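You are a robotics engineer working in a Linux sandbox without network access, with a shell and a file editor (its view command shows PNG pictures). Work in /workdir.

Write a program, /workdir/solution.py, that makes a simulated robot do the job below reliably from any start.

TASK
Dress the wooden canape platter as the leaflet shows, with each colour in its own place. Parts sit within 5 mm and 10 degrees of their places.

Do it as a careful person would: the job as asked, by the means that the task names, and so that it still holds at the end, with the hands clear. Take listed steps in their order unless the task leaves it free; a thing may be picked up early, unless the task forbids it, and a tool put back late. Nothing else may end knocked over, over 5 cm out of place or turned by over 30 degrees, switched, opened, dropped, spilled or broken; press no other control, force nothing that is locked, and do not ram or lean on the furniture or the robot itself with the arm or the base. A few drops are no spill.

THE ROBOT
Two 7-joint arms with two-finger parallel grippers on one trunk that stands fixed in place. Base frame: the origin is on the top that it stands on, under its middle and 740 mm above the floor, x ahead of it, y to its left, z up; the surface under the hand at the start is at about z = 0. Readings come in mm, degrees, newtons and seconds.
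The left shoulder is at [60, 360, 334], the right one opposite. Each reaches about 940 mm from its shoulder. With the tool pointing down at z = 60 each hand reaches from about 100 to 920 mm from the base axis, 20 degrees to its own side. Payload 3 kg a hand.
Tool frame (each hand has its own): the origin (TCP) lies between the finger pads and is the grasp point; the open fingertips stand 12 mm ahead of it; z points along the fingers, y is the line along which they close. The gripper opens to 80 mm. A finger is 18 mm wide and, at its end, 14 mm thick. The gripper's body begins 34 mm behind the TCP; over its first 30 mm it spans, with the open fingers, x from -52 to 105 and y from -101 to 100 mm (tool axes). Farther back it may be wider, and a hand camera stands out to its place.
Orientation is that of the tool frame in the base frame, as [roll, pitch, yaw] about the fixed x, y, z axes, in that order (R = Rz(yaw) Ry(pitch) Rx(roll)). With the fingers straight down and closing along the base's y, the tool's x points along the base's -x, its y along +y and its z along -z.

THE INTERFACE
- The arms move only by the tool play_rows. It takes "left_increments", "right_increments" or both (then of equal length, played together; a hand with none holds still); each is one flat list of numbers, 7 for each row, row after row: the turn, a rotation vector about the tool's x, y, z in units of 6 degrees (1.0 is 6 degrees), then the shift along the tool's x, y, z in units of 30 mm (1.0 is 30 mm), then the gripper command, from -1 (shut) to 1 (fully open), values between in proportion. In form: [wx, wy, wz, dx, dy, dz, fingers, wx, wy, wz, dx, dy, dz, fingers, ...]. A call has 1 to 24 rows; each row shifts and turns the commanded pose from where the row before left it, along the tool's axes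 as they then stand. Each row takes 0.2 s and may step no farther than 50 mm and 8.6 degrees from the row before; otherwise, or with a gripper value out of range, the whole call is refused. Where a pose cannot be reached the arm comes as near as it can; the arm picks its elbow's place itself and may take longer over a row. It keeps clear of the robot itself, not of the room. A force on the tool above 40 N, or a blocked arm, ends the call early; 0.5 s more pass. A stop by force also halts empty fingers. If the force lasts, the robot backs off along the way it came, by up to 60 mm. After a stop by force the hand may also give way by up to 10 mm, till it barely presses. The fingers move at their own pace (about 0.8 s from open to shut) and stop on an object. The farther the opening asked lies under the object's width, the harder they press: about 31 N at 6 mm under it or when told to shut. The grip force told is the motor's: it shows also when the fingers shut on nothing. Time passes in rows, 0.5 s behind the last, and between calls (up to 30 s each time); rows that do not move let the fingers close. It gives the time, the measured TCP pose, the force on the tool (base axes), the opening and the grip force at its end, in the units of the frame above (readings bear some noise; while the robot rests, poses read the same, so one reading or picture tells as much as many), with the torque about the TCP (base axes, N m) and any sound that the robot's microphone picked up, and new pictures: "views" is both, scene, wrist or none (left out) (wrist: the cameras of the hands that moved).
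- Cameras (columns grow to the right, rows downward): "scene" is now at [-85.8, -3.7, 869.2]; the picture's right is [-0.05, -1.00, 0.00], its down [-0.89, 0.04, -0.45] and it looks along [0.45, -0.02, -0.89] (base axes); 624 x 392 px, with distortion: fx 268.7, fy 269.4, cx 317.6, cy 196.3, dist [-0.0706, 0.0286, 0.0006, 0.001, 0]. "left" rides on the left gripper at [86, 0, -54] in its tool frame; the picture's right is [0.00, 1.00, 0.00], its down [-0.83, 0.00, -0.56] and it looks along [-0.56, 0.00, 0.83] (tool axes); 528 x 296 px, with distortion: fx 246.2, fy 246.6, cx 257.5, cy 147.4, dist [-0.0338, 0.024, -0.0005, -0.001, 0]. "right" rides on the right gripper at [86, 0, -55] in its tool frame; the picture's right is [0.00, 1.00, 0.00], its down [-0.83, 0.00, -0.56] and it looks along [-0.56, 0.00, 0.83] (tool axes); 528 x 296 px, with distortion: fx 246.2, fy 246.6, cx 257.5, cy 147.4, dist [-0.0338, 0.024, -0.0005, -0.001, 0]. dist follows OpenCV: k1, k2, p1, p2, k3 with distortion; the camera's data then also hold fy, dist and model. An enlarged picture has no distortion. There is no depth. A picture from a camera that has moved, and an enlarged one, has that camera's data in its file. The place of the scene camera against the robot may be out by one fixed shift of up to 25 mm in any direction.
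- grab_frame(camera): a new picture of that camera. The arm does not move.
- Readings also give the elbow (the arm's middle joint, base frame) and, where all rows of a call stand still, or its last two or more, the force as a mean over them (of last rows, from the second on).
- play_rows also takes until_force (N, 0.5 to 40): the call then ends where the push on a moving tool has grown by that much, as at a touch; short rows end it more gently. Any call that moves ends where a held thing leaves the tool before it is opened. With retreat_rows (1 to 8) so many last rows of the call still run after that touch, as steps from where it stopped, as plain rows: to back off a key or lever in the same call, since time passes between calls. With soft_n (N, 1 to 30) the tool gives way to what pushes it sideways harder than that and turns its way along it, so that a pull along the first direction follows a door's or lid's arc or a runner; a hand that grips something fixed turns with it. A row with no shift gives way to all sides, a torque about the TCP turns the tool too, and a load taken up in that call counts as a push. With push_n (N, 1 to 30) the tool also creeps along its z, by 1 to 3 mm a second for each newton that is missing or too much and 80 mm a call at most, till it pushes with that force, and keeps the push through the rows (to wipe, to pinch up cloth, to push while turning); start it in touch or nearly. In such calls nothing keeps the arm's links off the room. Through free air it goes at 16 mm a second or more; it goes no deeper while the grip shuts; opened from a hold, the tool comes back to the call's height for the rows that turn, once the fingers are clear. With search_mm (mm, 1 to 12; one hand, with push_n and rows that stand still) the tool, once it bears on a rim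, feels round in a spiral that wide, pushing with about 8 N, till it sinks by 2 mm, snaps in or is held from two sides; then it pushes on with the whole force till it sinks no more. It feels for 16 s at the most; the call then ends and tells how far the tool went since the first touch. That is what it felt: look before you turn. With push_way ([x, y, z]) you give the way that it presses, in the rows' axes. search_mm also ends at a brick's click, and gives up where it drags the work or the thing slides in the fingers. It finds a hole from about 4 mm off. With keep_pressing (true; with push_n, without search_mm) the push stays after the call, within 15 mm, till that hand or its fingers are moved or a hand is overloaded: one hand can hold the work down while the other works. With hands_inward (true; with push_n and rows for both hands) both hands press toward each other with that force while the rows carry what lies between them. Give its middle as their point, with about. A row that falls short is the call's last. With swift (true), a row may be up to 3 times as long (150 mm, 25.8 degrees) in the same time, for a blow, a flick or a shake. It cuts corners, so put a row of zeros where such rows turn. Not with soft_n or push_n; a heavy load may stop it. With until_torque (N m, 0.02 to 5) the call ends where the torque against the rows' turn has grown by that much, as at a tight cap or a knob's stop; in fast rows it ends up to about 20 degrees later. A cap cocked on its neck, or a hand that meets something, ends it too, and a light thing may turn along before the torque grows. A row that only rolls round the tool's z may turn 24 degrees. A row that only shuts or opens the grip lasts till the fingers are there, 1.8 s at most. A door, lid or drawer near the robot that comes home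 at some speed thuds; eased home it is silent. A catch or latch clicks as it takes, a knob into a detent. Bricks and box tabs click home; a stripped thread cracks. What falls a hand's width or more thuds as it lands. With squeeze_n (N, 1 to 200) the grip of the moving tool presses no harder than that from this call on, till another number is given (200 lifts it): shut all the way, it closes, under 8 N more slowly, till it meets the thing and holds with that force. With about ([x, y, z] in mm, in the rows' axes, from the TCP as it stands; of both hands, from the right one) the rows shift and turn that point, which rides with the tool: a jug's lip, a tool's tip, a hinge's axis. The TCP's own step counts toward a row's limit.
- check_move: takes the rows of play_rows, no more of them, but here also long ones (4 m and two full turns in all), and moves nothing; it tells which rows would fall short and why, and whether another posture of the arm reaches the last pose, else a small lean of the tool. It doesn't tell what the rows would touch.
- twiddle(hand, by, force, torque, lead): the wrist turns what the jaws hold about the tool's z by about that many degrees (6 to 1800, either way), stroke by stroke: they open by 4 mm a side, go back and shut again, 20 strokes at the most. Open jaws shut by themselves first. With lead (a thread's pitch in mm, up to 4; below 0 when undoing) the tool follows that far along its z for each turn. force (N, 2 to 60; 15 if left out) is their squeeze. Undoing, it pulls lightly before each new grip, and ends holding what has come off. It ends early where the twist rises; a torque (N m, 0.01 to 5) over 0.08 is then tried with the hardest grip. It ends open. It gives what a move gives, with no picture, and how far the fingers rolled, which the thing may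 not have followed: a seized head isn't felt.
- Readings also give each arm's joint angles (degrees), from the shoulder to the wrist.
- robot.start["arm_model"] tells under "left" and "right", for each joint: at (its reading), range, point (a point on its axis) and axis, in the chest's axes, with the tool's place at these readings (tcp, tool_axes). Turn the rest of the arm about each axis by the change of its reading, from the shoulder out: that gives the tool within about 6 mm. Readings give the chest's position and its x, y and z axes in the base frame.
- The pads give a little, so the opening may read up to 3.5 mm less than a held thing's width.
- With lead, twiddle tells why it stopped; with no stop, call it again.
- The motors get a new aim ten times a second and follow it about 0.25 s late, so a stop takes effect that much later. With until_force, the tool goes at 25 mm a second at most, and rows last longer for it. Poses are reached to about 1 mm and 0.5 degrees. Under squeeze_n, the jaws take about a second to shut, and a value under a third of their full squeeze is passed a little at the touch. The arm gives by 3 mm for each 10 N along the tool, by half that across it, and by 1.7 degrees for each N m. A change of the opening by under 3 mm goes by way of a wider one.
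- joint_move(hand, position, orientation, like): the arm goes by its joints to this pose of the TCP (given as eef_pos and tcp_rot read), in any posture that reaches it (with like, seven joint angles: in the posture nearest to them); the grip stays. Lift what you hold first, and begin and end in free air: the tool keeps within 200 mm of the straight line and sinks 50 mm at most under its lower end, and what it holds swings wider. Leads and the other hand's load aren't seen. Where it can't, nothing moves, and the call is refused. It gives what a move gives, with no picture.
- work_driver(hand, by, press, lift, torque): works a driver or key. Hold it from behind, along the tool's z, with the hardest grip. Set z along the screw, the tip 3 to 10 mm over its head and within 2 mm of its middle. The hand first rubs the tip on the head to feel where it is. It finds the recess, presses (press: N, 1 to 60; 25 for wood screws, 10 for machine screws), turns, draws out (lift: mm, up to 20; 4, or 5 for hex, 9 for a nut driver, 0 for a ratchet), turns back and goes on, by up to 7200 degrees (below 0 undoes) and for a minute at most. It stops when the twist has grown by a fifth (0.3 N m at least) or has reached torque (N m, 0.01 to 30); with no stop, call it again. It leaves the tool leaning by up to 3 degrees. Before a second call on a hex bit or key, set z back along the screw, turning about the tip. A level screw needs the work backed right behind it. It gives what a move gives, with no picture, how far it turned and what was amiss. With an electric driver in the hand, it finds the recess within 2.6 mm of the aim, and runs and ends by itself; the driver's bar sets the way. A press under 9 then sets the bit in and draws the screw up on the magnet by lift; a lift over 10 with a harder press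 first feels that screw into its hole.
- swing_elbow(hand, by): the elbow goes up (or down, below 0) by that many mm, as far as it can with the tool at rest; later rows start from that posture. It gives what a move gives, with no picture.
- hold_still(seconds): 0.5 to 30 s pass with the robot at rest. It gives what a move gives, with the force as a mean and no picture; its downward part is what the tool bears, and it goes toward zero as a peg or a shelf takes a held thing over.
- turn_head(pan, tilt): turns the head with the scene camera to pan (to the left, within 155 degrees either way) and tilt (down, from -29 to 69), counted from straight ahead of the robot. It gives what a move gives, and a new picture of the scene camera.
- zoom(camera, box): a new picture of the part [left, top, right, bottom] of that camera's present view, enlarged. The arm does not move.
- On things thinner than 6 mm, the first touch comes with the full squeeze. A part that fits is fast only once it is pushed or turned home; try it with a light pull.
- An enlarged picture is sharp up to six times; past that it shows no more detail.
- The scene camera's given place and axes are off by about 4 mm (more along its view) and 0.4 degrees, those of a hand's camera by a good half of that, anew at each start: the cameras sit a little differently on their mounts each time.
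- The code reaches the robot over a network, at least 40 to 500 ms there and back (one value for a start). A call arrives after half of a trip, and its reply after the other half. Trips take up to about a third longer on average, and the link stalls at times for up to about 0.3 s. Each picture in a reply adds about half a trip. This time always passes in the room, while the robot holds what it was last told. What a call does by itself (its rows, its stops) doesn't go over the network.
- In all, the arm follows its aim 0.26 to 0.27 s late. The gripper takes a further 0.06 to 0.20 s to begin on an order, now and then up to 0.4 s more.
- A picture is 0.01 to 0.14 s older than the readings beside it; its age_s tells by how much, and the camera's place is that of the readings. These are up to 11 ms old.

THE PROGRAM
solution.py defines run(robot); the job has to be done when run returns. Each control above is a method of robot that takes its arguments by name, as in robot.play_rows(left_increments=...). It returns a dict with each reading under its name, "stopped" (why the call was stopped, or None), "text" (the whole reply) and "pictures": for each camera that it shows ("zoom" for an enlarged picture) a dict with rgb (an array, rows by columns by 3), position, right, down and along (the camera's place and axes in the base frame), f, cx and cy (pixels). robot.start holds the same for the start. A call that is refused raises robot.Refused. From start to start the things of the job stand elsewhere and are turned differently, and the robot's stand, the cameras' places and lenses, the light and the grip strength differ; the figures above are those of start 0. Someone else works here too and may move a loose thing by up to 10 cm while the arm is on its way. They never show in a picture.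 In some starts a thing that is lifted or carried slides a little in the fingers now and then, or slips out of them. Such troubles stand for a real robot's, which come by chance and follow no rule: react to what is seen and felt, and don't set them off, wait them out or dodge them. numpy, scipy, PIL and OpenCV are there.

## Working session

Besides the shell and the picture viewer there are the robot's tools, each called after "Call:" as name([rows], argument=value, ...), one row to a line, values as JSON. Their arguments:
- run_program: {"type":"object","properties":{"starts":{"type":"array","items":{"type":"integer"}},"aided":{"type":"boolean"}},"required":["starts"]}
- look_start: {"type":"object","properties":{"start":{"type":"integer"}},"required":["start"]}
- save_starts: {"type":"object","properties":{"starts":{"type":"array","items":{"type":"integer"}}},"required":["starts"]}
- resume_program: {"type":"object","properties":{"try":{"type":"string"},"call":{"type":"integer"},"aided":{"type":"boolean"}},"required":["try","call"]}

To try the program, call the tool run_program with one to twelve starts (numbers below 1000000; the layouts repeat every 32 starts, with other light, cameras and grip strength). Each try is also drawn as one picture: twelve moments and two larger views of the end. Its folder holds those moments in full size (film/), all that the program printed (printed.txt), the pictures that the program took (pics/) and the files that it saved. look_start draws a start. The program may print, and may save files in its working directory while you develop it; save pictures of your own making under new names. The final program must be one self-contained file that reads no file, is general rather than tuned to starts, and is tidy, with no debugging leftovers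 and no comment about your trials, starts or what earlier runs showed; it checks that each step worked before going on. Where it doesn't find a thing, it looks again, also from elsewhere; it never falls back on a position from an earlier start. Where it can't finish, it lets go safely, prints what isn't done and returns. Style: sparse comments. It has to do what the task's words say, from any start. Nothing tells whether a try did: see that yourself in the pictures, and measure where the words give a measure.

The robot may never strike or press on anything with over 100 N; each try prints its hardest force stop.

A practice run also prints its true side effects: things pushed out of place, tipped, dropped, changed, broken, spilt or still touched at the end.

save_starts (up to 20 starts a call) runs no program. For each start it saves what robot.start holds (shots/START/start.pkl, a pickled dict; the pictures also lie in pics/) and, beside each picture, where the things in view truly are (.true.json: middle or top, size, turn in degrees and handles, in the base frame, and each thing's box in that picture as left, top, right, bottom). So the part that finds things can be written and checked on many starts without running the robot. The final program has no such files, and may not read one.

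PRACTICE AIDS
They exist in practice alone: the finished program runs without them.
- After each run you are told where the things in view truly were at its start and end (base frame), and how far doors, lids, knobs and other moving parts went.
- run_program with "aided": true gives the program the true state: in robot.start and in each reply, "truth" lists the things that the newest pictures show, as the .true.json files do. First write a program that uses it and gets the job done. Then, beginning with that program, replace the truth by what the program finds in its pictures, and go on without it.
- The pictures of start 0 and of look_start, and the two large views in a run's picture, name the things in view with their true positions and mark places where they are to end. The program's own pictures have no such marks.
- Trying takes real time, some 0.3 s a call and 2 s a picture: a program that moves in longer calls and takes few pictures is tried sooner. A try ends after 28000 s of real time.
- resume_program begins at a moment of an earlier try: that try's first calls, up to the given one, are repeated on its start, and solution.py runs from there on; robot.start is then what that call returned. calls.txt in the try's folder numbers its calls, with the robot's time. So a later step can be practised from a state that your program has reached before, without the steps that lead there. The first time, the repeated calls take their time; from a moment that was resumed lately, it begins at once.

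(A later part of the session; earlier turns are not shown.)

Call:
run_program(starts=[660,661,662,663,664,665,666,667,668,669,672,678])

```text
start 660: the program ran to its end; ended at 1022 s after 480 calls; force stops 0; side effects: none; picture: runs/046_start660/film.png
truly, at the start (base frame, mm): canape platter middle [395.0, -102.0, 24.0], turned -88.0 degrees; tart shell middle [203.0, -111.0, 8.0], turned 108.0 degrees; beetroot cup middle [277.0, -362.0, 15.0], turned 180.0 degrees; mozzarella pearl middle [513.0, -110.0, 11.0], turned -129.0 degrees; salmon cone middle [111.0, 155.0, 11.0], turned 132.0 degrees; tart shell middle [176.0, 54.0, 8.0], turned -82.0 degrees; cucumber cup middle [430.0, -490.0, 11.0], turned -36.0 degrees; cherry tomato middle [226.0, -193.0, 11.0], turned 72.0 degrees; avocado cone middle [654.0, 169.0, 11.0], turned 74.0 degrees; tart shell middle [416.0, 297.0, 8.0], turned -178.0 degrees; beetroot cup middle [589.0, -460.0, 11.0], turned 19.0 degrees; avocado cone middle [502.0, -32.0, 19.0], turned 74.0 degrees; tart shell middle [272.0, 290.0, 8.0], turned -138.0 degrees; cucumber cup middle [516.0, -257.0, 11.0], turned 44.0 degrees; cherry tomato middle [262.0, -239.0, 11.0], turned -80.0 degrees; salmon cone middle [285.0, -18.0, 11.0], turned -173.0 degrees
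truly, at the end (base frame, mm): canape platter middle [395.0, -102.0, 24.0], turned -88.0 degrees; tart shell middle [363.0, -66.0, 23.0], turned 97.0 degrees; beetroot cup middle [361.0, 6.0, 30.0], turned -180.0 degrees; mozzarella pearl middle [362.0, 7.0, 47.0], turned -110.0 degrees; salmon cone middle [443.0, -208.0, 67.0], turned -137.0 degrees; tart shell middle [361.0, 6.0, 23.0], turned -136.0 degrees; cucumber cup middle [367.0, -210.0, 30.0], turned 24.0 degrees; cherry tomato middle [363.0, -65.0, 47.0], turned 104.0 degrees; avocado cone middle [440.0, -137.0, 67.0], turned -82.0 degrees; tart shell middle [365.0, -138.0, 23.0], turned 159.0 degrees; beetroot cup middle [368.0, -138.0, 30.0], turned 78.0 degrees; mozzarella pearl middle [367.0, -139.0, 47.0], turned 132.0 degrees; avocado cone middle [438.0, -64.0, 67.0], turned 30.0 degrees; tart shell middle [368.0, -212.0, 23.0], turned 98.0 degrees; cucumber cup middle [363.0, -66.0, 30.0], turned 90.0 degrees; cherry tomato middle [368.0, -211.0, 47.0], turned -69.0 degrees
The platter is dressed.

start 661: the program ran to its end; ended at 925 s after 463 calls; force stops 0; side effects: none; picture: runs/046_start661/film.png
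truly, at the start (base frame, mm): canape platter middle [390.0, 0.0, 24.0], turned -90.0 degrees; tart shell middle [98.0, 78.0, 8.0], turned -22.0 degrees; beetroot cup middle [222.0, -164.0, 11.0], turned 86.0 degrees; mozzarella pearl middle [270.0, -41.0, 11.0], turned 60.0 degrees; salmon cone middle [686.0, 309.0, 11.0], turned -69.0 degrees; tart shell middle [381.0, 256.0, 12.0], turned 100.0 degrees; cucumber cup middle [296.0, -291.0, 15.0], turned -164.0 degrees; cherry tomato middle [193.0, -336.0, 11.0], turned 165.0 degrees; avocado cone middle [272.0, 131.0, 11.0], turned -99.0 degrees; tart shell middle [195.0, 5.0, 8.0], turned -22.0 degrees; beetroot cup middle [244.0, -241.0, 11.0], turned 29.0 degrees; mozzarella pearl middle [367.0, -286.0, 15.0], turned 92.0 degrees; avocado cone middle [472.0, 343.0, 11.0], turned -134.0 degrees; tart shell middle [508.0, 125.0, 8.0], turned 133.0 degrees; cucumber cup middle [281.0, 66.0, 11.0], turned -137.0 degrees; cherry tomato middle [532.0, -402.0, 11.0], turned -20.0 degrees
truly, at the end (base frame, mm): canape platter middle [390.0, 0.0, 24.0], turned -90.0 degrees; tart shell middle [360.0, -109.0, 23.0], turned -55.0 degrees; beetroot cup middle [359.0, 108.0, 30.0], turned 136.0 degrees; mozzarella pearl middle [359.0, 108.0, 47.0], turned 50.0 degrees; salmon cone middle [434.0, -109.0, 67.0], turned -141.0 degrees; tart shell middle [360.0, -35.0, 23.0], turned 78.0 degrees; cucumber cup middle [360.0, -109.0, 30.0], turned -167.0 degrees; cherry tomato middle [361.0, 35.0, 47.0], turned 135.0 degrees; avocado cone middle [434.0, 36.0, 67.0], turned -111.0 degrees; tart shell middle [360.0, 37.0, 23.0], turned -1.0 degrees; beetroot cup middle [360.0, -35.0, 30.0], turned 59.0 degrees; mozzarella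 pearl middle [360.0, -36.0, 47.0], turned 124.0 degrees; avocado cone middle [434.0, -36.0, 67.0], turned -145.0 degrees; tart shell middle [360.0, 107.0, 23.0], turned 121.0 degrees; cucumber cup middle [362.0, 35.0, 30.0], turned -126.0 degrees; cherry tomato middle [361.0, -109.0, 47.0], turned 46.0 degrees
the tart was not caught
The platter is dressed.

start 662: the program ran to its end; ended at 998 s after 469 calls; force stops 0; side effects: none; picture: runs/046_start662/film.png
truly, at the start (base frame, mm): canape platter middle [390.0, -200.0, 24.0], turned -90.0 degrees; tart shell middle [190.0, -186.0, 8.0], turned 25.0 degrees; beetroot cup middle [611.0, -463.0, 11.0], turned -29.0 degrees; salmon cone middle [601.0, 164.0, 11.0], turned 140.0 degrees; tart shell middle [96.0, 45.0, 8.0], turned 69.0 degrees; cucumber cup middle [244.0, -293.0, 11.0], turned 151.0 degrees; cherry tomato middle [541.0, -306.0, 11.0], turned -160.0 degrees; avocado cone middle [636.0, 79.0, 11.0], turned -56.0 degrees; tart shell middle [270.0, -107.0, 8.0], turned 12.0 degrees; beetroot cup middle [501.0, -235.0, 11.0], turned -70.0 degrees; mozzarella pearl middle [688.0, -459.0, 11.0], turned -141.0 degrees; avocado cone middle [511.0, 156.0, 11.0], turned -99.0 degrees; tart shell middle [269.0, -221.0, 8.0], turned -8.0 degrees; cucumber cup middle [536.0, -170.0, 11.0], turned -165.0 degrees; cherry tomato middle [488.0, -602.0, 11.0], turned 80.0 degrees; salmon cone middle [498.0, -58.0, 11.0], turned 18.0 degrees
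truly, at the end (base frame, mm): canape platter middle [390.0, -200.0, 24.0], turned -90.0 degrees; tart shell middle [360.0, -235.0, 23.0], turned 43.0 degrees; beetroot cup middle [361.0, -236.0, 30.0], turned 41.0 degrees; mozzarella pearl middle [359.0, -92.0, 47.0], turned 168.0 degrees; salmon cone middle [434.0, -308.0, 67.0], turned -154.0 degrees; tart shell middle [361.0, -309.0, 23.0], turned 8.0 degrees; cucumber cup middle [361.0, -164.0, 30.0], turned 134.0 degrees; cherry tomato middle [360.0, -164.0, 47.0], turned -119.0 degrees; avocado cone middle [434.0, -164.0, 67.0], turned 167.0 degrees; tart shell middle [360.0, -92.0, 23.0], turned 22.0 degrees; beetroot cup middle [359.0, -92.0, 30.0], turned -27.0 degrees; mozzarella pearl middle [360.0, -235.0, 47.0], turned -15.0 degrees; avocado cone middle [434.0, -236.0, 67.0], turned -126.0 degrees; tart shell middle [360.0, -164.0, 23.0], turned 2.0 degrees; cucumber cup middle [361.0, -308.0, 30.0], turned -142.0 degrees; cherry tomato middle [360.0, -308.0, 47.0], turned 66.0 degrees
the tomato was not caught
the salmon slipped out of the fingers
The platter is dressed.

start 663: the program ran to its end; ended at 1127 s after 492 calls; force stops 0; side effects: none; picture: runs/046_start663/film.png
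truly, at the start (base frame, mm): canape platter middle [378.0, -93.0, 24.0], turned -96.0 degrees; tart shell middle [114.0, 34.0, 8.0], turned 73.0 degrees; beetroot cup middle [463.0, -511.0, 11.0], turned 71.0 degrees; mozzarella pearl middle [187.0, -214.0, 11.0], turned 0.0 degrees; salmon cone middle [666.0, 222.0, 11.0], turned -154.0 degrees; tart shell middle [175.0, -82.0, 8.0], turned 7.0 degrees; cucumber cup middle [562.0, -448.0, 11.0], turned -59.0 degrees; cherry tomato middle [102.0, -250.0, 11.0], turned 104.0 degrees; avocado cone middle [479.0, 223.0, 11.0], turned -97.0 degrees; tart shell middle [151.0, 245.0, 8.0], turned 102.0 degrees; beetroot cup middle [256.0, -80.0, 11.0], turned 167.0 degrees; mozzarella pearl middle [307.0, -510.0, 11.0], turned 123.0 degrees; avocado cone middle [342.0, 297.0, 16.0], turned -158.0 degrees; tart shell middle [513.0, -52.0, 8.0], turned 98.0 degrees; cucumber cup middle [513.0, -122.0, 11.0], turned 129.0 degrees; cherry tomato middle [249.0, -175.0, 11.0], turned -174.0 degrees
truly, at the end (base frame, mm): canape platter middle [378.0, -93.0, 24.0], turned -96.0 degrees; tart shell middle [344.0, -126.0, 23.0], turned 134.0 degrees; beetroot cup middle [345.0, -127.0, 30.0], turned 151.0 degrees; mozzarella pearl middle [361.0, 17.0, 47.0], turned 43.0 degrees; salmon cone middle [433.0, 9.0, 67.0], turned -42.0 degrees; tart shell middle [352.0, -55.0, 23.0], turned -7.0 degrees; cucumber cup middle [338.0, -199.0, 30.0], turned -18.0 degrees; cherry tomato middle [338.0, -198.0, 47.0], turned 95.0 degrees; avocado cone middle [426.0, -62.0, 67.0], turned 18.0 degrees; tart shell middle [337.0, -199.0, 23.0], turned 102.0 degrees; beetroot cup middle [360.0, 16.0, 30.0], turned 146.0 degrees; mozzarella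 pearl middle [346.0, -127.0, 47.0], turned -176.0 degrees; avocado cone middle [418.0, -134.0, 67.0], turned -114.0 degrees; tart shell middle [360.0, 17.0, 23.0], turned 105.0 degrees; cucumber cup middle [352.0, -55.0, 30.0], turned 158.0 degrees; cherry tomato middle [352.0, -55.0, 47.0], turned -135.0 degrees
The platter is dressed.

start 664: the program ran to its end; ended at 1007 s after 466 calls; force stops 0; side effects: none; picture: runs/046_start664/film.png
truly, at the start (base frame, mm): canape platter middle [263.0, -6.0, 24.0], turned 166.0 degrees; tart shell middle [277.0, 399.0, 8.0], turned -172.0 degrees; beetroot cup middle [487.0, -272.0, 15.0], turned -24.0 degrees; mozzarella pearl middle [340.0, -413.0, 11.0], turned 137.0 degrees; salmon cone middle [489.0, 175.0, 11.0], turned 82.0 degrees; tart shell middle [293.0, 261.0, 12.0], turned -155.0 degrees; cucumber cup middle [651.0, -298.0, 11.0], turned -171.0 degrees; cherry tomato middle [514.0, -117.0, 11.0], turned -131.0 degrees; avocado cone middle [491.0, 86.0, 11.0], turned 34.0 degrees; tart shell middle [145.0, 211.0, 8.0], turned 120.0 degrees; beetroot cup middle [411.0, -275.0, 15.0], turned -111.0 degrees; mozzarella pearl middle [275.0, -377.0, 11.0], turned 34.0 degrees; avocado cone middle [531.0, -9.0, 11.0], turned -15.0 degrees; tart shell middle [413.0, 152.0, 8.0], turned -178.0 degrees; cucumber cup middle [436.0, -383.0, 11.0], turned 36.0 degrees; cherry tomato middle [203.0, -259.0, 11.0], turned 98.0 degrees
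truly, at the end (base frame, mm): canape platter middle [263.0, -6.0, 24.0], turned 166.0 degrees; tart shell middle [166.0, 51.0, 23.0], turned -70.0 degrees; beetroot cup middle [236.0, 32.0, 30.0], turned 25.0 degrees; mozzarella pearl middle [235.0, 32.0, 47.0], turned -153.0 degrees; salmon cone middle [148.0, -21.0, 67.0], turned 2.0 degrees; tart shell middle [305.0, 14.0, 23.0], turned -177.0 degrees; cucumber cup middle [167.0, 51.0, 30.0], turned -70.0 degrees; cherry tomato middle [305.0, 15.0, 47.0], turned -92.0 degrees; avocado cone middle [288.0, -57.0, 67.0], turned 153.0 degrees; tart shell middle [235.0, 32.0, 23.0], turned -179.0 degrees; beetroot cup middle [375.0, -4.0, 30.0], turned -75.0 degrees; mozzarella pearl middle [376.0, -3.0, 47.0], turned 46.0 degrees; avocado cone middle [218.0, -39.0, 67.0], turned 154.0 degrees; tart shell middle [376.0, -3.0, 23.0], turned 167.0 degrees; cucumber cup middle [306.0, 15.0, 30.0], turned 87.0 degrees; cherry tomato middle [166.0, 51.0, 47.0], turned 138.0 degrees
The platter is dressed.

start 665: the program ran to its end; ended at 1030 s after 464 calls; force stops 0; side effects: none; picture: runs/046_start665/film.png
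truly, at the start (base frame, mm): canape platter middle [412.0, 12.0, 24.0], turned -93.0 degrees; tart shell middle [255.0, 340.0, 12.0], turned -110.0 degrees; beetroot cup middle [289.0, -358.0, 11.0], turned -106.0 degrees; mozzarella pearl middle [231.0, 46.0, 11.0], turned 142.0 degrees; salmon cone middle [113.0, 180.0, 11.0], turned -83.0 degrees; tart shell middle [268.0, 119.0, 8.0], turned -162.0 degrees; cucumber cup middle [213.0, -59.0, 11.0], turned -146.0 degrees; cherry tomato middle [209.0, -267.0, 11.0], turned -71.0 degrees; avocado cone middle [673.0, 279.0, 11.0], turned -129.0 degrees; tart shell middle [379.0, 389.0, 8.0], turned -10.0 degrees; beetroot cup middle [528.0, -122.0, 11.0], turned 109.0 degrees; mozzarella pearl middle [286.0, -127.0, 11.0], turned 1.0 degrees; avocado cone middle [454.0, 349.0, 11.0], turned 167.0 degrees; tart shell middle [581.0, 390.0, 8.0], turned 141.0 degrees; cucumber cup middle [453.0, -284.0, 15.0], turned 18.0 degrees; cherry tomato middle [632.0, -308.0, 11.0], turned -120.0 degrees
truly, at the end (base frame, mm): canape platter middle [412.0, 12.0, 24.0], turned -93.0 degrees; tart shell middle [382.0, 48.0, 23.0], turned -77.0 degrees; beetroot cup middle [380.0, -23.0, 30.0], turned -128.0 degrees; mozzarella pearl middle [387.0, 121.0, 47.0], turned 162.0 degrees; salmon cone middle [450.0, -98.0, 67.0], turned -120.0 degrees; tart shell middle [387.0, 121.0, 23.0], turned -143.0 degrees; cucumber cup middle [384.0, 48.0, 30.0], turned -123.0 degrees; cherry tomato middle [383.0, 49.0, 47.0], turned -9.0 degrees; avocado cone middle [454.0, -26.0, 67.0], turned -127.0 degrees; tart shell middle [376.0, -95.0, 23.0], turned -122.0 degrees; beetroot cup middle [386.0, 122.0, 30.0], turned 124.0 degrees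; mozzarella pearl middle [380.0, -24.0, 47.0], turned 17.0 degrees; avocado cone middle [457.0, 45.0, 67.0], turned -112.0 degrees; tart shell middle [380.0, -22.0, 23.0], turned 56.0 degrees; cucumber cup middle [378.0, -94.0, 30.0], turned -11.0 degrees; cherry tomato middle [376.0, -94.0, 47.0], turned -71.0 degrees
the tart was not caught
The platter is dressed.

start 666: the program ran to its end; ended at 1158 s after 545 calls; force stops 0; side effects: none; picture: runs/046_start666/film.png
truly, at the start (base frame, mm): canape platter middle [390.0, 50.0, 24.0], turned -90.0 degrees; tart shell middle [324.0, 283.0, 12.0], turned 89.0 degrees; beetroot cup middle [357.0, -321.0, 11.0], turned 56.0 degrees; mozzarella pearl middle [247.0, 82.0, 11.0], turned 160.0 degrees; salmon cone middle [504.0, 92.0, 11.0], turned 13.0 degrees; tart shell middle [185.0, 234.0, 8.0], turned -39.0 degrees; cucumber cup middle [576.0, -203.0, 11.0], turned 141.0 degrees; cherry tomato middle [219.0, -102.0, 11.0], turned -165.0 degrees; avocado cone middle [608.0, 322.0, 11.0], turned 150.0 degrees; tart shell middle [316.0, 387.0, 12.0], turned 4.0 degrees; beetroot cup middle [491.0, -59.0, 11.0], turned 87.0 degrees; mozzarella pearl middle [260.0, -56.0, 11.0], turned -93.0 degrees; avocado cone middle [545.0, 229.0, 17.0], turned -79.0 degrees; tart shell middle [520.0, 153.0, 8.0], turned 177.0 degrees; cucumber cup middle [165.0, -37.0, 11.0], turned 112.0 degrees; cherry tomato middle [542.0, -93.0, 11.0], turned -49.0 degrees
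truly, at the end (base frame, mm): canape platter middle [390.0, 50.0, 24.0], turned -90.0 degrees; tart shell middle [360.0, 158.0, 23.0], turned 73.0 degrees; beetroot cup middle [360.0, 14.0, 30.0], turned 47.0 degrees; mozzarella pearl middle [361.0, 159.0, 47.0], turned 158.0 degrees; salmon cone middle [434.0, -58.0, 67.0], turned -60.0 degrees; tart shell middle [360.0, 14.0, 23.0], turned 1.0 degrees; cucumber cup middle [359.0, -58.0, 30.0], turned -173.0 degrees; cherry tomato middle [359.0, 85.0, 47.0], turned -164.0 degrees; avocado cone middle [434.0, 86.0, 67.0], turned -37.0 degrees; tart shell middle [360.0, -57.0, 23.0], turned -50.0 degrees; beetroot cup middle [361.0, 158.0, 30.0], turned 125.0 degrees; mozzarella pearl middle [360.0, 16.0, 47.0], turned -102.0 degrees; avocado cone middle [433.0, 14.0, 67.0], turned -138.0 degrees; tart shell middle [361.0, 86.0, 23.0], turned 176.0 degrees; cucumber cup middle [358.0, 86.0, 30.0], turned 61.0 degrees; cherry tomato middle [360.0, -58.0, 47.0], turned -12.0 degrees
The platter is dressed.

start 667: the program ran to its end; ended at 926 s after 467 calls; force stops 0; side effects: none; picture: runs/046_start667/film.png
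truly, at the start (base frame, mm): canape platter middle [370.0, -97.0, 24.0], turned -94.0 degrees; tart shell middle [183.0, 256.0, 8.0], turned 157.0 degrees; beetroot cup middle [175.0, -177.0, 11.0], turned 91.0 degrees; mozzarella pearl middle [251.0, -177.0, 11.0], turned 107.0 degrees; salmon cone middle [477.0, 276.0, 11.0], turned 96.0 degrees; tart shell middle [187.0, -14.0, 8.0], turned 72.0 degrees; cucumber cup middle [492.0, -16.0, 11.0], turned -115.0 degrees; cherry tomato middle [434.0, -529.0, 11.0], turned 133.0 degrees; avocado cone middle [712.0, 229.0, 11.0], turned -94.0 degrees; tart shell middle [280.0, 124.0, 12.0], turned -178.0 degrees; beetroot cup middle [387.0, -358.0, 15.0], turned 158.0 degrees; avocado cone middle [532.0, -104.0, 11.0], turned -108.0 degrees; tart shell middle [353.0, 290.0, 8.0], turned 64.0 degrees; cucumber cup middle [312.0, -411.0, 15.0], turned 134.0 degrees; cherry tomato middle [543.0, -222.0, 11.0], turned 88.0 degrees; salmon cone middle [605.0, 178.0, 11.0], turned 12.0 degrees
truly, at the end (base frame, mm): canape platter middle [370.0, -97.0, 24.0], turned -94.0 degrees; tart shell middle [339.0, -130.0, 23.0], turned -114.0 degrees; beetroot cup middle [347.0, 12.0, 30.0], turned 119.0 degrees; mozzarella pearl middle [348.0, 13.0, 47.0], turned 128.0 degrees; salmon cone middle [406.0, -208.0, 67.0], turned -157.0 degrees; tart shell middle [342.0, -58.0, 23.0], turned 90.0 degrees; cucumber cup middle [342.0, -59.0, 30.0], turned -128.0 degrees; cherry tomato middle [332.0, -203.0, 47.0], turned 173.0 degrees; avocado cone middle [412.0, -136.0, 67.0], turned -82.0 degrees; tart shell middle [348.0, 14.0, 23.0], turned -177.0 degrees; beetroot cup middle [337.0, -131.0, 30.0], turned 142.0 degrees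; mozzarella pearl middle [338.0, -131.0, 47.0], turned 76.0 degrees; avocado cone middle [417.0, -65.0, 67.0], turned -130.0 degrees; tart shell middle [333.0, -202.0, 23.0], turned -153.0 degrees; cucumber cup middle [331.0, -203.0, 30.0], turned 141.0 degrees; cherry tomato middle [343.0, -59.0, 47.0], turned 59.0 degrees
The platter is dressed.

start 668: the program ran to its end; ended at 985 s after 461 calls; force stops 0; side effects: none; picture: runs/046_start668/film.png
truly, at the start (base frame, mm): canape platter middle [273.0, -105.0, 24.0], turned 58.0 degrees; tart shell middle [349.0, 149.0, 12.0], turned -4.0 degrees; beetroot cup middle [562.0, -454.0, 11.0], turned 22.0 degrees; mozzarella pearl middle [100.0, -219.0, 11.0], turned 41.0 degrees; salmon cone middle [484.0, -28.0, 11.0], turned -57.0 degrees; tart shell middle [170.0, 190.0, 8.0], turned -89.0 degrees; cucumber cup middle [447.0, -495.0, 11.0], turned -51.0 degrees; cherry tomato middle [420.0, -390.0, 15.0], turned 90.0 degrees; avocado cone middle [604.0, 189.0, 11.0], turned 94.0 degrees; tart shell middle [483.0, 258.0, 8.0], turned -56.0 degrees; beetroot cup middle [448.0, -334.0, 15.0], turned 133.0 degrees; mozzarella pearl middle [352.0, -479.0, 11.0], turned 33.0 degrees; avocado cone middle [491.0, -156.0, 11.0], turned 92.0 degrees; tart shell middle [453.0, 45.0, 8.0], turned 92.0 degrees; cucumber cup middle [575.0, -379.0, 11.0], turned -92.0 degrees; cherry tomato middle [523.0, -240.0, 11.0], turned 130.0 degrees
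truly, at the end (base frame, mm): canape platter middle [273.0, -105.0, 24.0], turned 58.0 degrees; tart shell middle [279.0, -152.0, 23.0], turned -107.0 degrees; beetroot cup middle [317.0, -90.0, 30.0], turned 90.0 degrees; mozzarella pearl middle [240.0, -214.0, 47.0], turned 51.0 degrees; salmon cone middle [179.0, -173.0, 67.0], turned -64.0 degrees; tart shell middle [317.0, -91.0, 23.0], turned -74.0 degrees; cucumber cup middle [358.0, -30.0, 30.0], turned -3.0 degrees; cherry tomato middle [357.0, -30.0, 47.0], turned 147.0 degrees; avocado cone middle [255.0, -52.0, 67.0], turned -118.0 degrees; tart shell middle [356.0, -30.0, 23.0], turned -59.0 degrees; beetroot cup middle [240.0, -213.0, 30.0], turned -148.0 degrees; mozzarella pearl middle [318.0, -90.0, 47.0], turned 123.0 degrees; avocado cone middle [216.0, -112.0, 67.0], turned 14.0 degrees; tart shell middle [240.0, -212.0, 23.0], turned 98.0 degrees; cucumber cup middle [280.0, -151.0, 30.0], turned -2.0 degrees; cherry tomato middle [280.0, -152.0, 47.0], turned 113.0 degrees
the avocado does not go into its place
The platter is dressed.

start 669: the program ran to its end; ended at 922 s after 446 calls; force stops 0; side effects: none; picture: runs/046_start669/film.png
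truly, at the start (base frame, mm): canape platter middle [380.0, -11.0, 24.0], turned -90.0 degrees; tart shell middle [217.0, 138.0, 8.0], turned -89.0 degrees; beetroot cup middle [215.0, 11.0, 11.0], turned -15.0 degrees; mozzarella pearl middle [186.0, -275.0, 11.0], turned -71.0 degrees; salmon cone middle [562.0, 375.0, 11.0], turned 85.0 degrees; tart shell middle [122.0, 182.0, 8.0], turned 63.0 degrees; cucumber cup middle [218.0, -108.0, 11.0], turned 62.0 degrees; cherry tomato middle [415.0, -420.0, 11.0], turned 91.0 degrees; avocado cone middle [307.0, 393.0, 15.0], turned 132.0 degrees; tart shell middle [263.0, 245.0, 12.0], turned -78.0 degrees; beetroot cup middle [139.0, -121.0, 11.0], turned 80.0 degrees; mozzarella pearl middle [632.0, -263.0, 11.0], turned -37.0 degrees; avocado cone middle [413.0, 391.0, 16.0], turned 150.0 degrees; tart shell middle [268.0, 326.0, 12.0], turned 175.0 degrees; cucumber cup middle [488.0, -52.0, 11.0], turned 108.0 degrees; cherry tomato middle [493.0, -387.0, 11.0], turned 12.0 degrees
truly, at the end (base frame, mm): canape platter middle [380.0, -11.0, 24.0], turned -90.0 degrees; tart shell middle [350.0, 97.0, 23.0], turned -142.0 degrees; beetroot cup middle [351.0, 97.0, 30.0], turned -25.0 degrees; mozzarella pearl middle [350.0, 97.0, 47.0], turned -140.0 degrees; salmon cone middle [424.0, -120.0, 67.0], turned -129.0 degrees; tart shell middle [350.0, -47.0, 23.0], turned 123.0 degrees; cucumber cup middle [350.0, -119.0, 30.0], turned 108.0 degrees; cherry tomato middle [349.0, -119.0, 47.0], turned 143.0 degrees; avocado cone middle [424.0, -47.0, 67.0], turned -126.0 degrees; tart shell middle [349.0, 25.0, 23.0], turned -65.0 degrees; beetroot cup middle [348.0, -47.0, 30.0], turned 108.0 degrees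; mozzarella pearl middle [349.0, -48.0, 47.0], turned 32.0 degrees; avocado cone middle [426.0, 25.0, 67.0], turned 103.0 degrees; tart shell middle [351.0, -120.0, 23.0], turned -25.0 degrees; cucumber cup middle [350.0, 25.0, 30.0], turned 146.0 degrees; cherry tomato middle [351.0, 25.0, 47.0], turned 103.0 degrees
The platter is dressed.

start 672: the program ran to its end; ended at 953 s after 486 calls; force stops 0; side effects: none; picture: runs/046_start672/film.png
truly, at the start (base frame, mm): canape platter middle [390.0, 0.0, 24.0], turned -90.0 degrees; tart shell middle [372.0, 266.0, 12.0], turned 42.0 degrees; beetroot cup middle [129.0, -42.0, 11.0], turned 10.0 degrees; mozzarella pearl middle [103.0, -222.0, 11.0], turned -133.0 degrees; salmon cone middle [368.0, 410.0, 11.0], turned 97.0 degrees; tart shell middle [269.0, 2.0, 8.0], turned -27.0 degrees; cucumber cup middle [266.0, -79.0, 11.0], turned -154.0 degrees; cherry tomato middle [220.0, -397.0, 11.0], turned -155.0 degrees; avocado cone middle [454.0, 354.0, 11.0], turned 75.0 degrees; tart shell middle [619.0, 315.0, 8.0], turned -90.0 degrees; beetroot cup middle [472.0, -261.0, 15.0], turned 166.0 degrees; mozzarella pearl middle [182.0, -188.0, 11.0], turned 2.0 degrees; avocado cone middle [208.0, 103.0, 11.0], turned -89.0 degrees; tart shell middle [508.0, 138.0, 8.0], turned -20.0 degrees; cucumber cup middle [500.0, -71.0, 11.0], turned -124.0 degrees; cherry tomato middle [215.0, -299.0, 11.0], turned 99.0 degrees
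truly, at the end (base frame, mm): canape platter middle [390.0, 0.0, 24.0], turned -90.0 degrees; tart shell middle [360.0, -35.0, 23.0], turned 22.0 degrees; beetroot cup middle [359.0, 108.0, 30.0], turned 51.0 degrees; mozzarella pearl middle [360.0, -32.0, 48.0], turned 104.0 degrees; salmon cone middle [435.0, -108.0, 67.0], turned -156.0 degrees; tart shell middle [361.0, 107.0, 23.0], turned 19.0 degrees; cucumber cup middle [360.0, 36.0, 30.0], turned -134.0 degrees; cherry tomato middle [358.0, -110.0, 47.0], turned 156.0 degrees; avocado cone middle [435.0, -36.0, 67.0], turned 131.0 degrees; tart shell middle [360.0, -107.0, 23.0], turned -156.0 degrees; beetroot cup middle [360.0, -34.0, 30.0], turned 146.0 degrees; mozzarella pearl middle [359.0, 107.0, 47.0], turned 46.0 degrees; avocado cone middle [434.0, 36.0, 67.0], turned -117.0 degrees; tart shell middle [360.0, 36.0, 23.0], turned -34.0 degrees; cucumber cup middle [358.0, -109.0, 30.0], turned -142.0 degrees; cherry tomato middle [360.0, 36.0, 47.0], turned 67.0 degrees
the mozzarella does not sit in its place
The platter is dressed.

start 678: the program ran to its end; ended at 985 s after 477 calls; force stops 0; side effects: none; picture: runs/046_start678/film.png
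truly, at the start (base frame, mm): canape platter middle [354.0, -350.0, 24.0], turned -92.0 degrees; tart shell middle [321.0, -97.0, 12.0], turned 68.0 degrees; beetroot cup middle [464.0, -357.0, 11.0], turned 20.0 degrees; salmon cone middle [665.0, -56.0, 11.0], turned -127.0 degrees; tart shell middle [227.0, -72.0, 12.0], turned 86.0 degrees; cherry tomato middle [479.0, -420.0, 11.0], turned 176.0 degrees; avocado cone middle [176.0, 101.0, 11.0], turned 23.0 degrees; tart shell middle [373.0, 42.0, 8.0], turned 4.0 degrees; beetroot cup middle [464.0, -280.0, 11.0], turned 174.0 degrees; mozzarella pearl middle [630.0, -599.0, 11.0], turned -106.0 degrees; avocado cone middle [493.0, 23.0, 11.0], turned 15.0 degrees; tart shell middle [184.0, -231.0, 8.0], turned -158.0 degrees; cucumber cup middle [309.0, -751.0, 11.0], turned 93.0 degrees; cherry tomato middle [513.0, -635.0, 11.0], turned 56.0 degrees; salmon cone middle [21.0, -166.0, 11.0], turned 12.0 degrees; garnish tray middle [340.0, -608.0, 6.0], turned -90.0 degrees
truly, at the end (base frame, mm): canape platter middle [354.0, -350.0, 24.0], turned -92.0 degrees; tart shell middle [324.0, -313.0, 23.0], turned 48.0 degrees; beetroot cup middle [323.0, -386.0, 30.0], turned 39.0 degrees; mozzarella pearl middle [323.0, -386.0, 47.0], turned -56.0 degrees; salmon cone middle [401.0, -244.0, 67.0], turned -124.0 degrees; tart shell middle [323.0, -385.0, 23.0], turned 53.0 degrees; cucumber cup middle [325.0, -314.0, 30.0], turned 169.0 degrees; cherry tomato middle [326.0, -314.0, 47.0], turned 165.0 degrees; avocado cone middle [397.0, -388.0, 67.0], turned -134.0 degrees; tart shell middle [321.0, -457.0, 23.0], turned -93.0 degrees; beetroot cup middle [327.0, -242.0, 30.0], turned -165.0 degrees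; mozzarella pearl middle [328.0, -242.0, 47.0], turned 34.0 degrees; avocado cone middle [398.0, -316.0, 67.0], turned -158.0 degrees; tart shell middle [327.0, -242.0, 23.0], turned -148.0 degrees; cucumber cup middle [321.0, -458.0, 30.0], turned 126.0 degrees; cherry tomato middle [321.0, -457.0, 47.0], turned 36.0 degrees
The platter is dressed.
```

```bash
cd /workdir; ls; wc -l src/*.py; cat build.sh; ls -d runs/* 2>/dev/null | tail -15
```

```text
__pycache__
build.sh
pics
runs
shots
solution.py
src
start0
tmp
    68 src/a_head.py
   132 src/b_things.py
    92 src/c_arm.py
   188 src/d_view.py
   161 src/e_find.py
   134 src/f_parts.py
   158 src/g_world.py
   130 src/h_plan.py
   239 src/h_q_grasp.py
   134 src/i_hand.py
   128 src/j_job.py
   338 src/k_work.py
    76 src/z_dev.py
  1978 total
#!/bin/sh
cd /workdir
if [ "$1" = dev ]; then cat src/[a-z]_*.py > solution.py; else cat src/[a-y]_*.py | grep -v '^ *note(' > solution.py; fi
python -m py_compile solution.py && wc -l solution.py
runs/044_start657
runs/044_start659
runs/045_start640
runs/046_start660
runs/046_start661
runs/046_start662
runs/046_start663
runs/046_start664
runs/046_start665
runs/046_start666
runs/046_start667
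runs/046_start668
runs/046_start669
runs/046_start672
runs/046_start678
```

```bash
cd /workdir; cat src/a_head.py src/b_things.py src/c_arm.py
```

```text
"""Dress the canape platter as its leaflet shows. Units: mm, degrees, newtons; base frame."""
from contextlib import suppress
from copy import copy
from dataclasses import dataclass, field, replace

import cv2
import numpy as np
from scipy import ndimage
from scipy.sparse.csgraph import dijkstra
from scipy.spatial.transform import Rotation

UP = np.array([0.0, 0.0, 1.0])
DOWN = np.diag([-1.0, 1.0, -1.0])
FAR = 1e4


def turn(axis, degrees):
    return Rotation.from_euler(axis, degrees, degrees=True).as_matrix()


def length(v):
    return np.sqrt((v * v).sum(-1))


def unit(v):
    return v / np.maximum(length(v), 1e-9)[..., None]


def heading(degrees):
    return np.array([np.cos(np.radians(degrees)), np.sin(np.radians(degrees)), 0.0])


def angle(a, b):
    return np.degrees(np.arccos(np.clip(a @ b, -1, 1)))


def swing(a, b):
    """The shortest turn that takes the direction a to b."""
    axis = np.cross(a, b if abs(a @ b) < 1 - 1e-10 else [0.6, 0.8, 0])
    return Rotation.from_rotvec(unit(axis) * angle(a, b), degrees=True).as_matrix()


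def ring(count):
    angles = np.arange(count) * 2 * np.pi / count
    return np.stack([np.cos(angles), np.sin(angles), 0 * angles], 1)


def lattice(*axes):
    return np.stack(np.meshgrid(*axes, indexing="ij"), -1).reshape(-1, len(axes)).astype(float)


def balls(xs, ys, zs, radius):
    centres = lattice(xs, ys, zs)
    return np.c_[centres, np.full(len(centres), radius)]


def carried(points, p, R):
    """Where points of the tool lie at each of its poses."""
    return np.einsum("nij,kj->nki", R, points) + p[:, None]


def ramp(value, low, high):
    return np.clip((value - low) / (high - low), 0, 1)


def outside(excess):
    """Signed distance to a box, from the excess over each of its pairs of faces."""
    return length(np.maximum(excess, 0)) + np.minimum(excess.max(-1), 0)


# ---------------------------------------------------------------- the things

SHAPE = {"tart": "tart", "beetroot": "cup", "cucumber": "cup", "mozzarella": "ball", "tomato": "ball",
         "salmon": "cone", "avocado": "cone"}

# Rows of (height, radius) from foot to top.
PROFILE = {
    "tart": np.array([(0, 19.1), (14.5, 24.6)]),
    "cup": np.array([(0, 14.4), (21, 14.4)]),
    "ball": np.array([(10.5 - 11.3 * np.cos(a), 11.3 * np.sin(a)) for a in np.linspace(0.42, 3.0, 8)]),
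    "cone": np.array([(0, 2.6), (67, 15.6), (80, 12), (90, 1)]),
}

# The platter's own frame: x along it, y toward its ridge.
COLUMNS = (-108, -36, 36, 108)
RECESS, HOLE, DECK, RIDGE = -30, 44, 20, 48

# The leaflet's steps in their order: the row, the height of the parts' feet and of the rim
# that they sit in, and what goes in each column.
STEPS = [(RECESS, 15, 20, ("tart", "tart", "tart", "tart")),
         (RECESS, 19, 30, ("beetroot", "cucumber", "beetroot", "cucumber")),
         (RECESS, 36, 40, ("mozzarella", "tomato", "mozzarella", "tomato")),
         (HOLE, 22, 49, ("salmon", "avocado", "avocado", "salmon"))]


def on_platter(platter, local):
    return np.asarray(local, float) @ turn("z", platter[2]).T + [platter[0], platter[1], 0]


@dataclass(eq=False)
class Part:
    kind: str
    foot: np.ndarray
    axis: np.ndarray = field(default_factory=UP.copy)
    hidden_under: float = -FAR
    score: float = 0.0
    seen_from: float = FAR

    @property
    def shape(self):
        return SHAPE[self.kind]

    @property
    def profile(self):
        return PROFILE[self.shape]

    @property
    def middle(self):
        return self.foot + self.axis * self.profile[-1, 0] / 2

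    @property
    def width(self):
        return 2 * self.profile[:, 1].max()

    @property
    def lying(self):
        return self.axis[2] < 0.8

    @property
    def rolls(self):
        return self.shape == "ball" or abs(self.axis[2]) < 0.8

    @property
    def bottom(self):
        heights, radii = self.profile.T
        return (self.foot[2] + heights * self.axis[2] - radii * length(self.axis[:2])).min()

    def moved(self, R, shift):
        return Part(self.kind, R @ self.foot + shift, R @ self.axis)

    def reversed(self):
        return replace(self, foot=2 * self.middle - self.foot, axis=-self.axis)

    def distance(self, points):
        heights, radii = self.profile.T
        along = (points - self.foot) @ self.axis
        across = length(points - self.foot - along[..., None] * self.axis)
        ends = np.maximum(heights[0] - along, along - heights[-1])
        return outside(np.stack([across - np.interp(along, heights, radii), ends], -1))

    def balls(self):
        """The part's bulk as rows of (x, y, z, radius)."""
        if self.shape == "tart":
            local = np.c_[17 * ring(8) + [0, 0, 8], np.full(8, 8)]
        elif self.shape == "cone":
            local = np.array([(0, 0, h, 2.6 + 0.19 * h) for h in (3, 11, 21, 34, 50, 70)])
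        else:
            local = np.array([(0, 0, 11, self.width / 2)])
        return np.c_[local[:, :3] @ swing(UP, self.axis).T + self.foot, local[:, 3]]


@dataclass(eq=False)
class Slot:
    kind: str
    local: tuple
    rim: float
    filled: bool = False


class Block:
    """The space between pairs of faces; the columns of axes are their normals."""

    def __init__(self, low, high, origin=(0, 0, 0), axes=np.eye(3)):
        self.low, self.high, self.origin, self.axes = np.array(low), np.array(high), np.array(origin), axes

    def distance(self, points):
        local = (points - self.origin) @ self.axes
        return outside(np.maximum(self.low - local, local - self.high))


class Column:
    def __init__(self, x, y, radius, top):
        self.at, self.radius, self.top = np.array([x, y]), radius, top

    def distance(self, points):
        return outside(np.stack([length(points[..., :2] - self.at) - self.radius, points[..., 2] - self.top], -1))


LEAFLET_HALF, LEAFLET_SLOPE = 211, np.array([np.sin(np.radians(25)), 0, np.cos(np.radians(25))])


def leaflet_block(leaflet):
    """A leaflet with its supports; leaflet is (x, y, yaw) of the middle of its foot."""
    faces = np.stack([np.cross([0, 1, 0], LEAFLET_SLOPE), [0, 1, 0], UP], 1)
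    return Block([0, -LEAFLET_HALF, -FAR], [FAR, LEAFLET_HALF, 270], [*leaflet[:2], 0], turn("z", leaflet[2]) @ faces)


def platter_blocks(platter):
    place = [*platter[:2], 0], turn("z", platter[2])
    return [Block([-150, -70, -FAR], [150, 70, DECK], *place), Block([-140, 26, -FAR], [140, 62, RIDGE], *place)]

# ---------------------------------------------------------------- the arm's shape and reach

# The gripper without its fingers, as balls (x, y, z, radius) in the tool frame.
PALM = np.vstack([
    balls([-10, 10], np.linspace(-91, 91, 13), [-45], 11),
    balls([0], np.linspace(-80, 80, 7), [-62, -95], 27),
    balls([-20, 20], [-40, 0, 40], [-60], 13),
    balls([-43], [-10, 10], [-53, -75], 11),
    balls([91], [-5, 5], [-58], 14), balls([83], [0], [-65], 17), balls([55], [0], [-78], 12),
    balls([0], [-75, 75], [-128], 27),
    balls([0], [0], [-130, -165], 46),
])


def fingers(opening):
    one = np.vstack([balls([-5.5, 0, 5.5], [3.5, 11], [8.5, 2, -4], 3.6),
                     balls([-5.5, 5.5], [16], [-13], 5), balls([-6, 6], [21.5], [-21, -29], 5.5),
                     balls([-6, 6], [12], [-29], 5.5)])
    one[:, 1] += opening / 2
    return np.vstack([one, one * [1, -1, 1, 1]])


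class Arm:
    """Kinematics of one arm for many postures at once; joint angles in degrees."""

    def __init__(self, start, name):
        model, chest = start["arm_model"][name], np.array(start["chest position"])
        self.name, self.at = name, np.array(model["at"])
        self.low, self.high = np.array(model["range"]).T
        self.points, self.axes = np.array(model["point"]) + chest, unit(np.array(model["axis"]))
        self.tcp, self.tool = np.array(model["tcp"]) + chest, np.array(model["tool_axes"]).T
        self.cross = np.array([np.cross(np.eye(3), a) for a in self.axes])
        shoulder, _, upper, elbow, wrist, _, flange = self.points
        a, self.side = self.axes, np.sign(shoulder[1])
        fore, plate = a[4] * np.sign((wrist - elbow) @ a[4]), -self.side * a[5]
        links = [(1, shoulder + s * a[1], 62) for s in (-68, 0, 68)]
        links += [(2, shoulder + s * (upper - shoulder), 64) for s in (0.3, 0.55, 0.8)]
        links += [(3, elbow + s * a[3], 60) for s in (-55, 0, 55)]
        links += [(4, wrist - s * fore, 60) for s in (350, 300, 240, 180)]
        links += [(4, wrist - s * fore + t * plate, 50) for s, t in ((120, 65), (60, 80), (0, 80))]
        links += [(5, wrist, 56), (5, flange - 100 * self.tool[:, 2], 50), (5, flange - 145 * self.tool[:, 2], 48)]
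        self.link = np.array([k for k, _, _ in links])
        self.centres = np.array([c for _, c, _ in links])
        self.radii = np.array([r for _, _, r in links], float)

    def chain(self, q):
        """Rotation and shift of every link, from where it lay at the model's reading."""
        angle = np.radians(np.atleast_2d(q) - self.at)[:, :, None, None]
        own = np.eye(3) + np.sin(angle) * self.cross + (1 - np.cos(angle)) * (self.cross @ self.cross)
        R, t = np.empty_like(own), np.empty(own.shape[:3])
        last_R, last_t = np.eye(3), np.zeros(3)
        for k, point in enumerate(self.points):
            R[:, k] = last_R @ own[:, k]
            t[:, k] = last_t + last_R @ point - R[:, k] @ point
            last_R, last_t = R[:, k], t[:, k]
        return R, t

    def pose(self, q):
        R, t = self.chain(q)
        return R[:, 6] @ self.tcp + t[:, 6], R[:, 6] @ self.tool

    def body(self, q):
        R, t = self.chain(q)
        return np.einsum("nkij,kj->nki", R[:, self.link], self.centres) + t[:, self.link]

    def own_room(self, body, hand, radii):
        """How far the hand's balls and the wrist stay from the links above them."""
        def gap(centres, sizes, count):
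            apart = length(centres[:, :, None] - body[:, None, :count]) - sizes[:, None] - self.radii[:count]
            return apart.min((1, 2))
        return np.minimum(gap(hand, radii, 13), gap(body[:, 13:], self.radii[13:], 6))

    def solve(self, p, R, q, rounds=30, ease=0.0):
        """Postures near q for the tool poses (p, R), and which of them reach theirs."""
        q = np.array(q, float)
        for i in range(rounds + 1):
            links, shifts = self.chain(q)
            tcp = links[:, 6] @ self.tcp + shifts[:, 6]
            miss = Rotation.from_matrix(R @ (links[:, 6] @ self.tool).transpose(0, 2, 1)).as_rotvec()
            error = np.c_[(p - tcp) / 300, miss]
            if i == rounds:
                return q, np.abs(error).max(1) < 0.003
            axes = np.einsum("nkij,kj->nki", links, self.axes)
            points = np.einsum("nkij,kj->nki", links, self.points) + shifts
            J = np.concatenate([np.cross(axes, tcp[:, None] - points) / 300, axes], 2).transpose(0, 2, 1)
            push = np.exp((self.low - q) / 15) - np.exp((q - self.high) / 15)
            push = push * (ease if i < rounds - 5 else 0.0)
            wanted = (error - np.einsum("nij,nj->ni", J, push))[:, :, None]
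            step = push + np.einsum("nij,ni->nj", J, np.linalg.solve(J @ J.transpose(0, 2, 1) + 1e-3 * np.eye(6), wanted)[:, :, 0])
            step *= np.minimum(1, 0.5 / np.maximum(np.abs(step).max(1, keepdims=True), 1e-9))
            q = np.clip(q + np.degrees(step), self.low, self.high)
```

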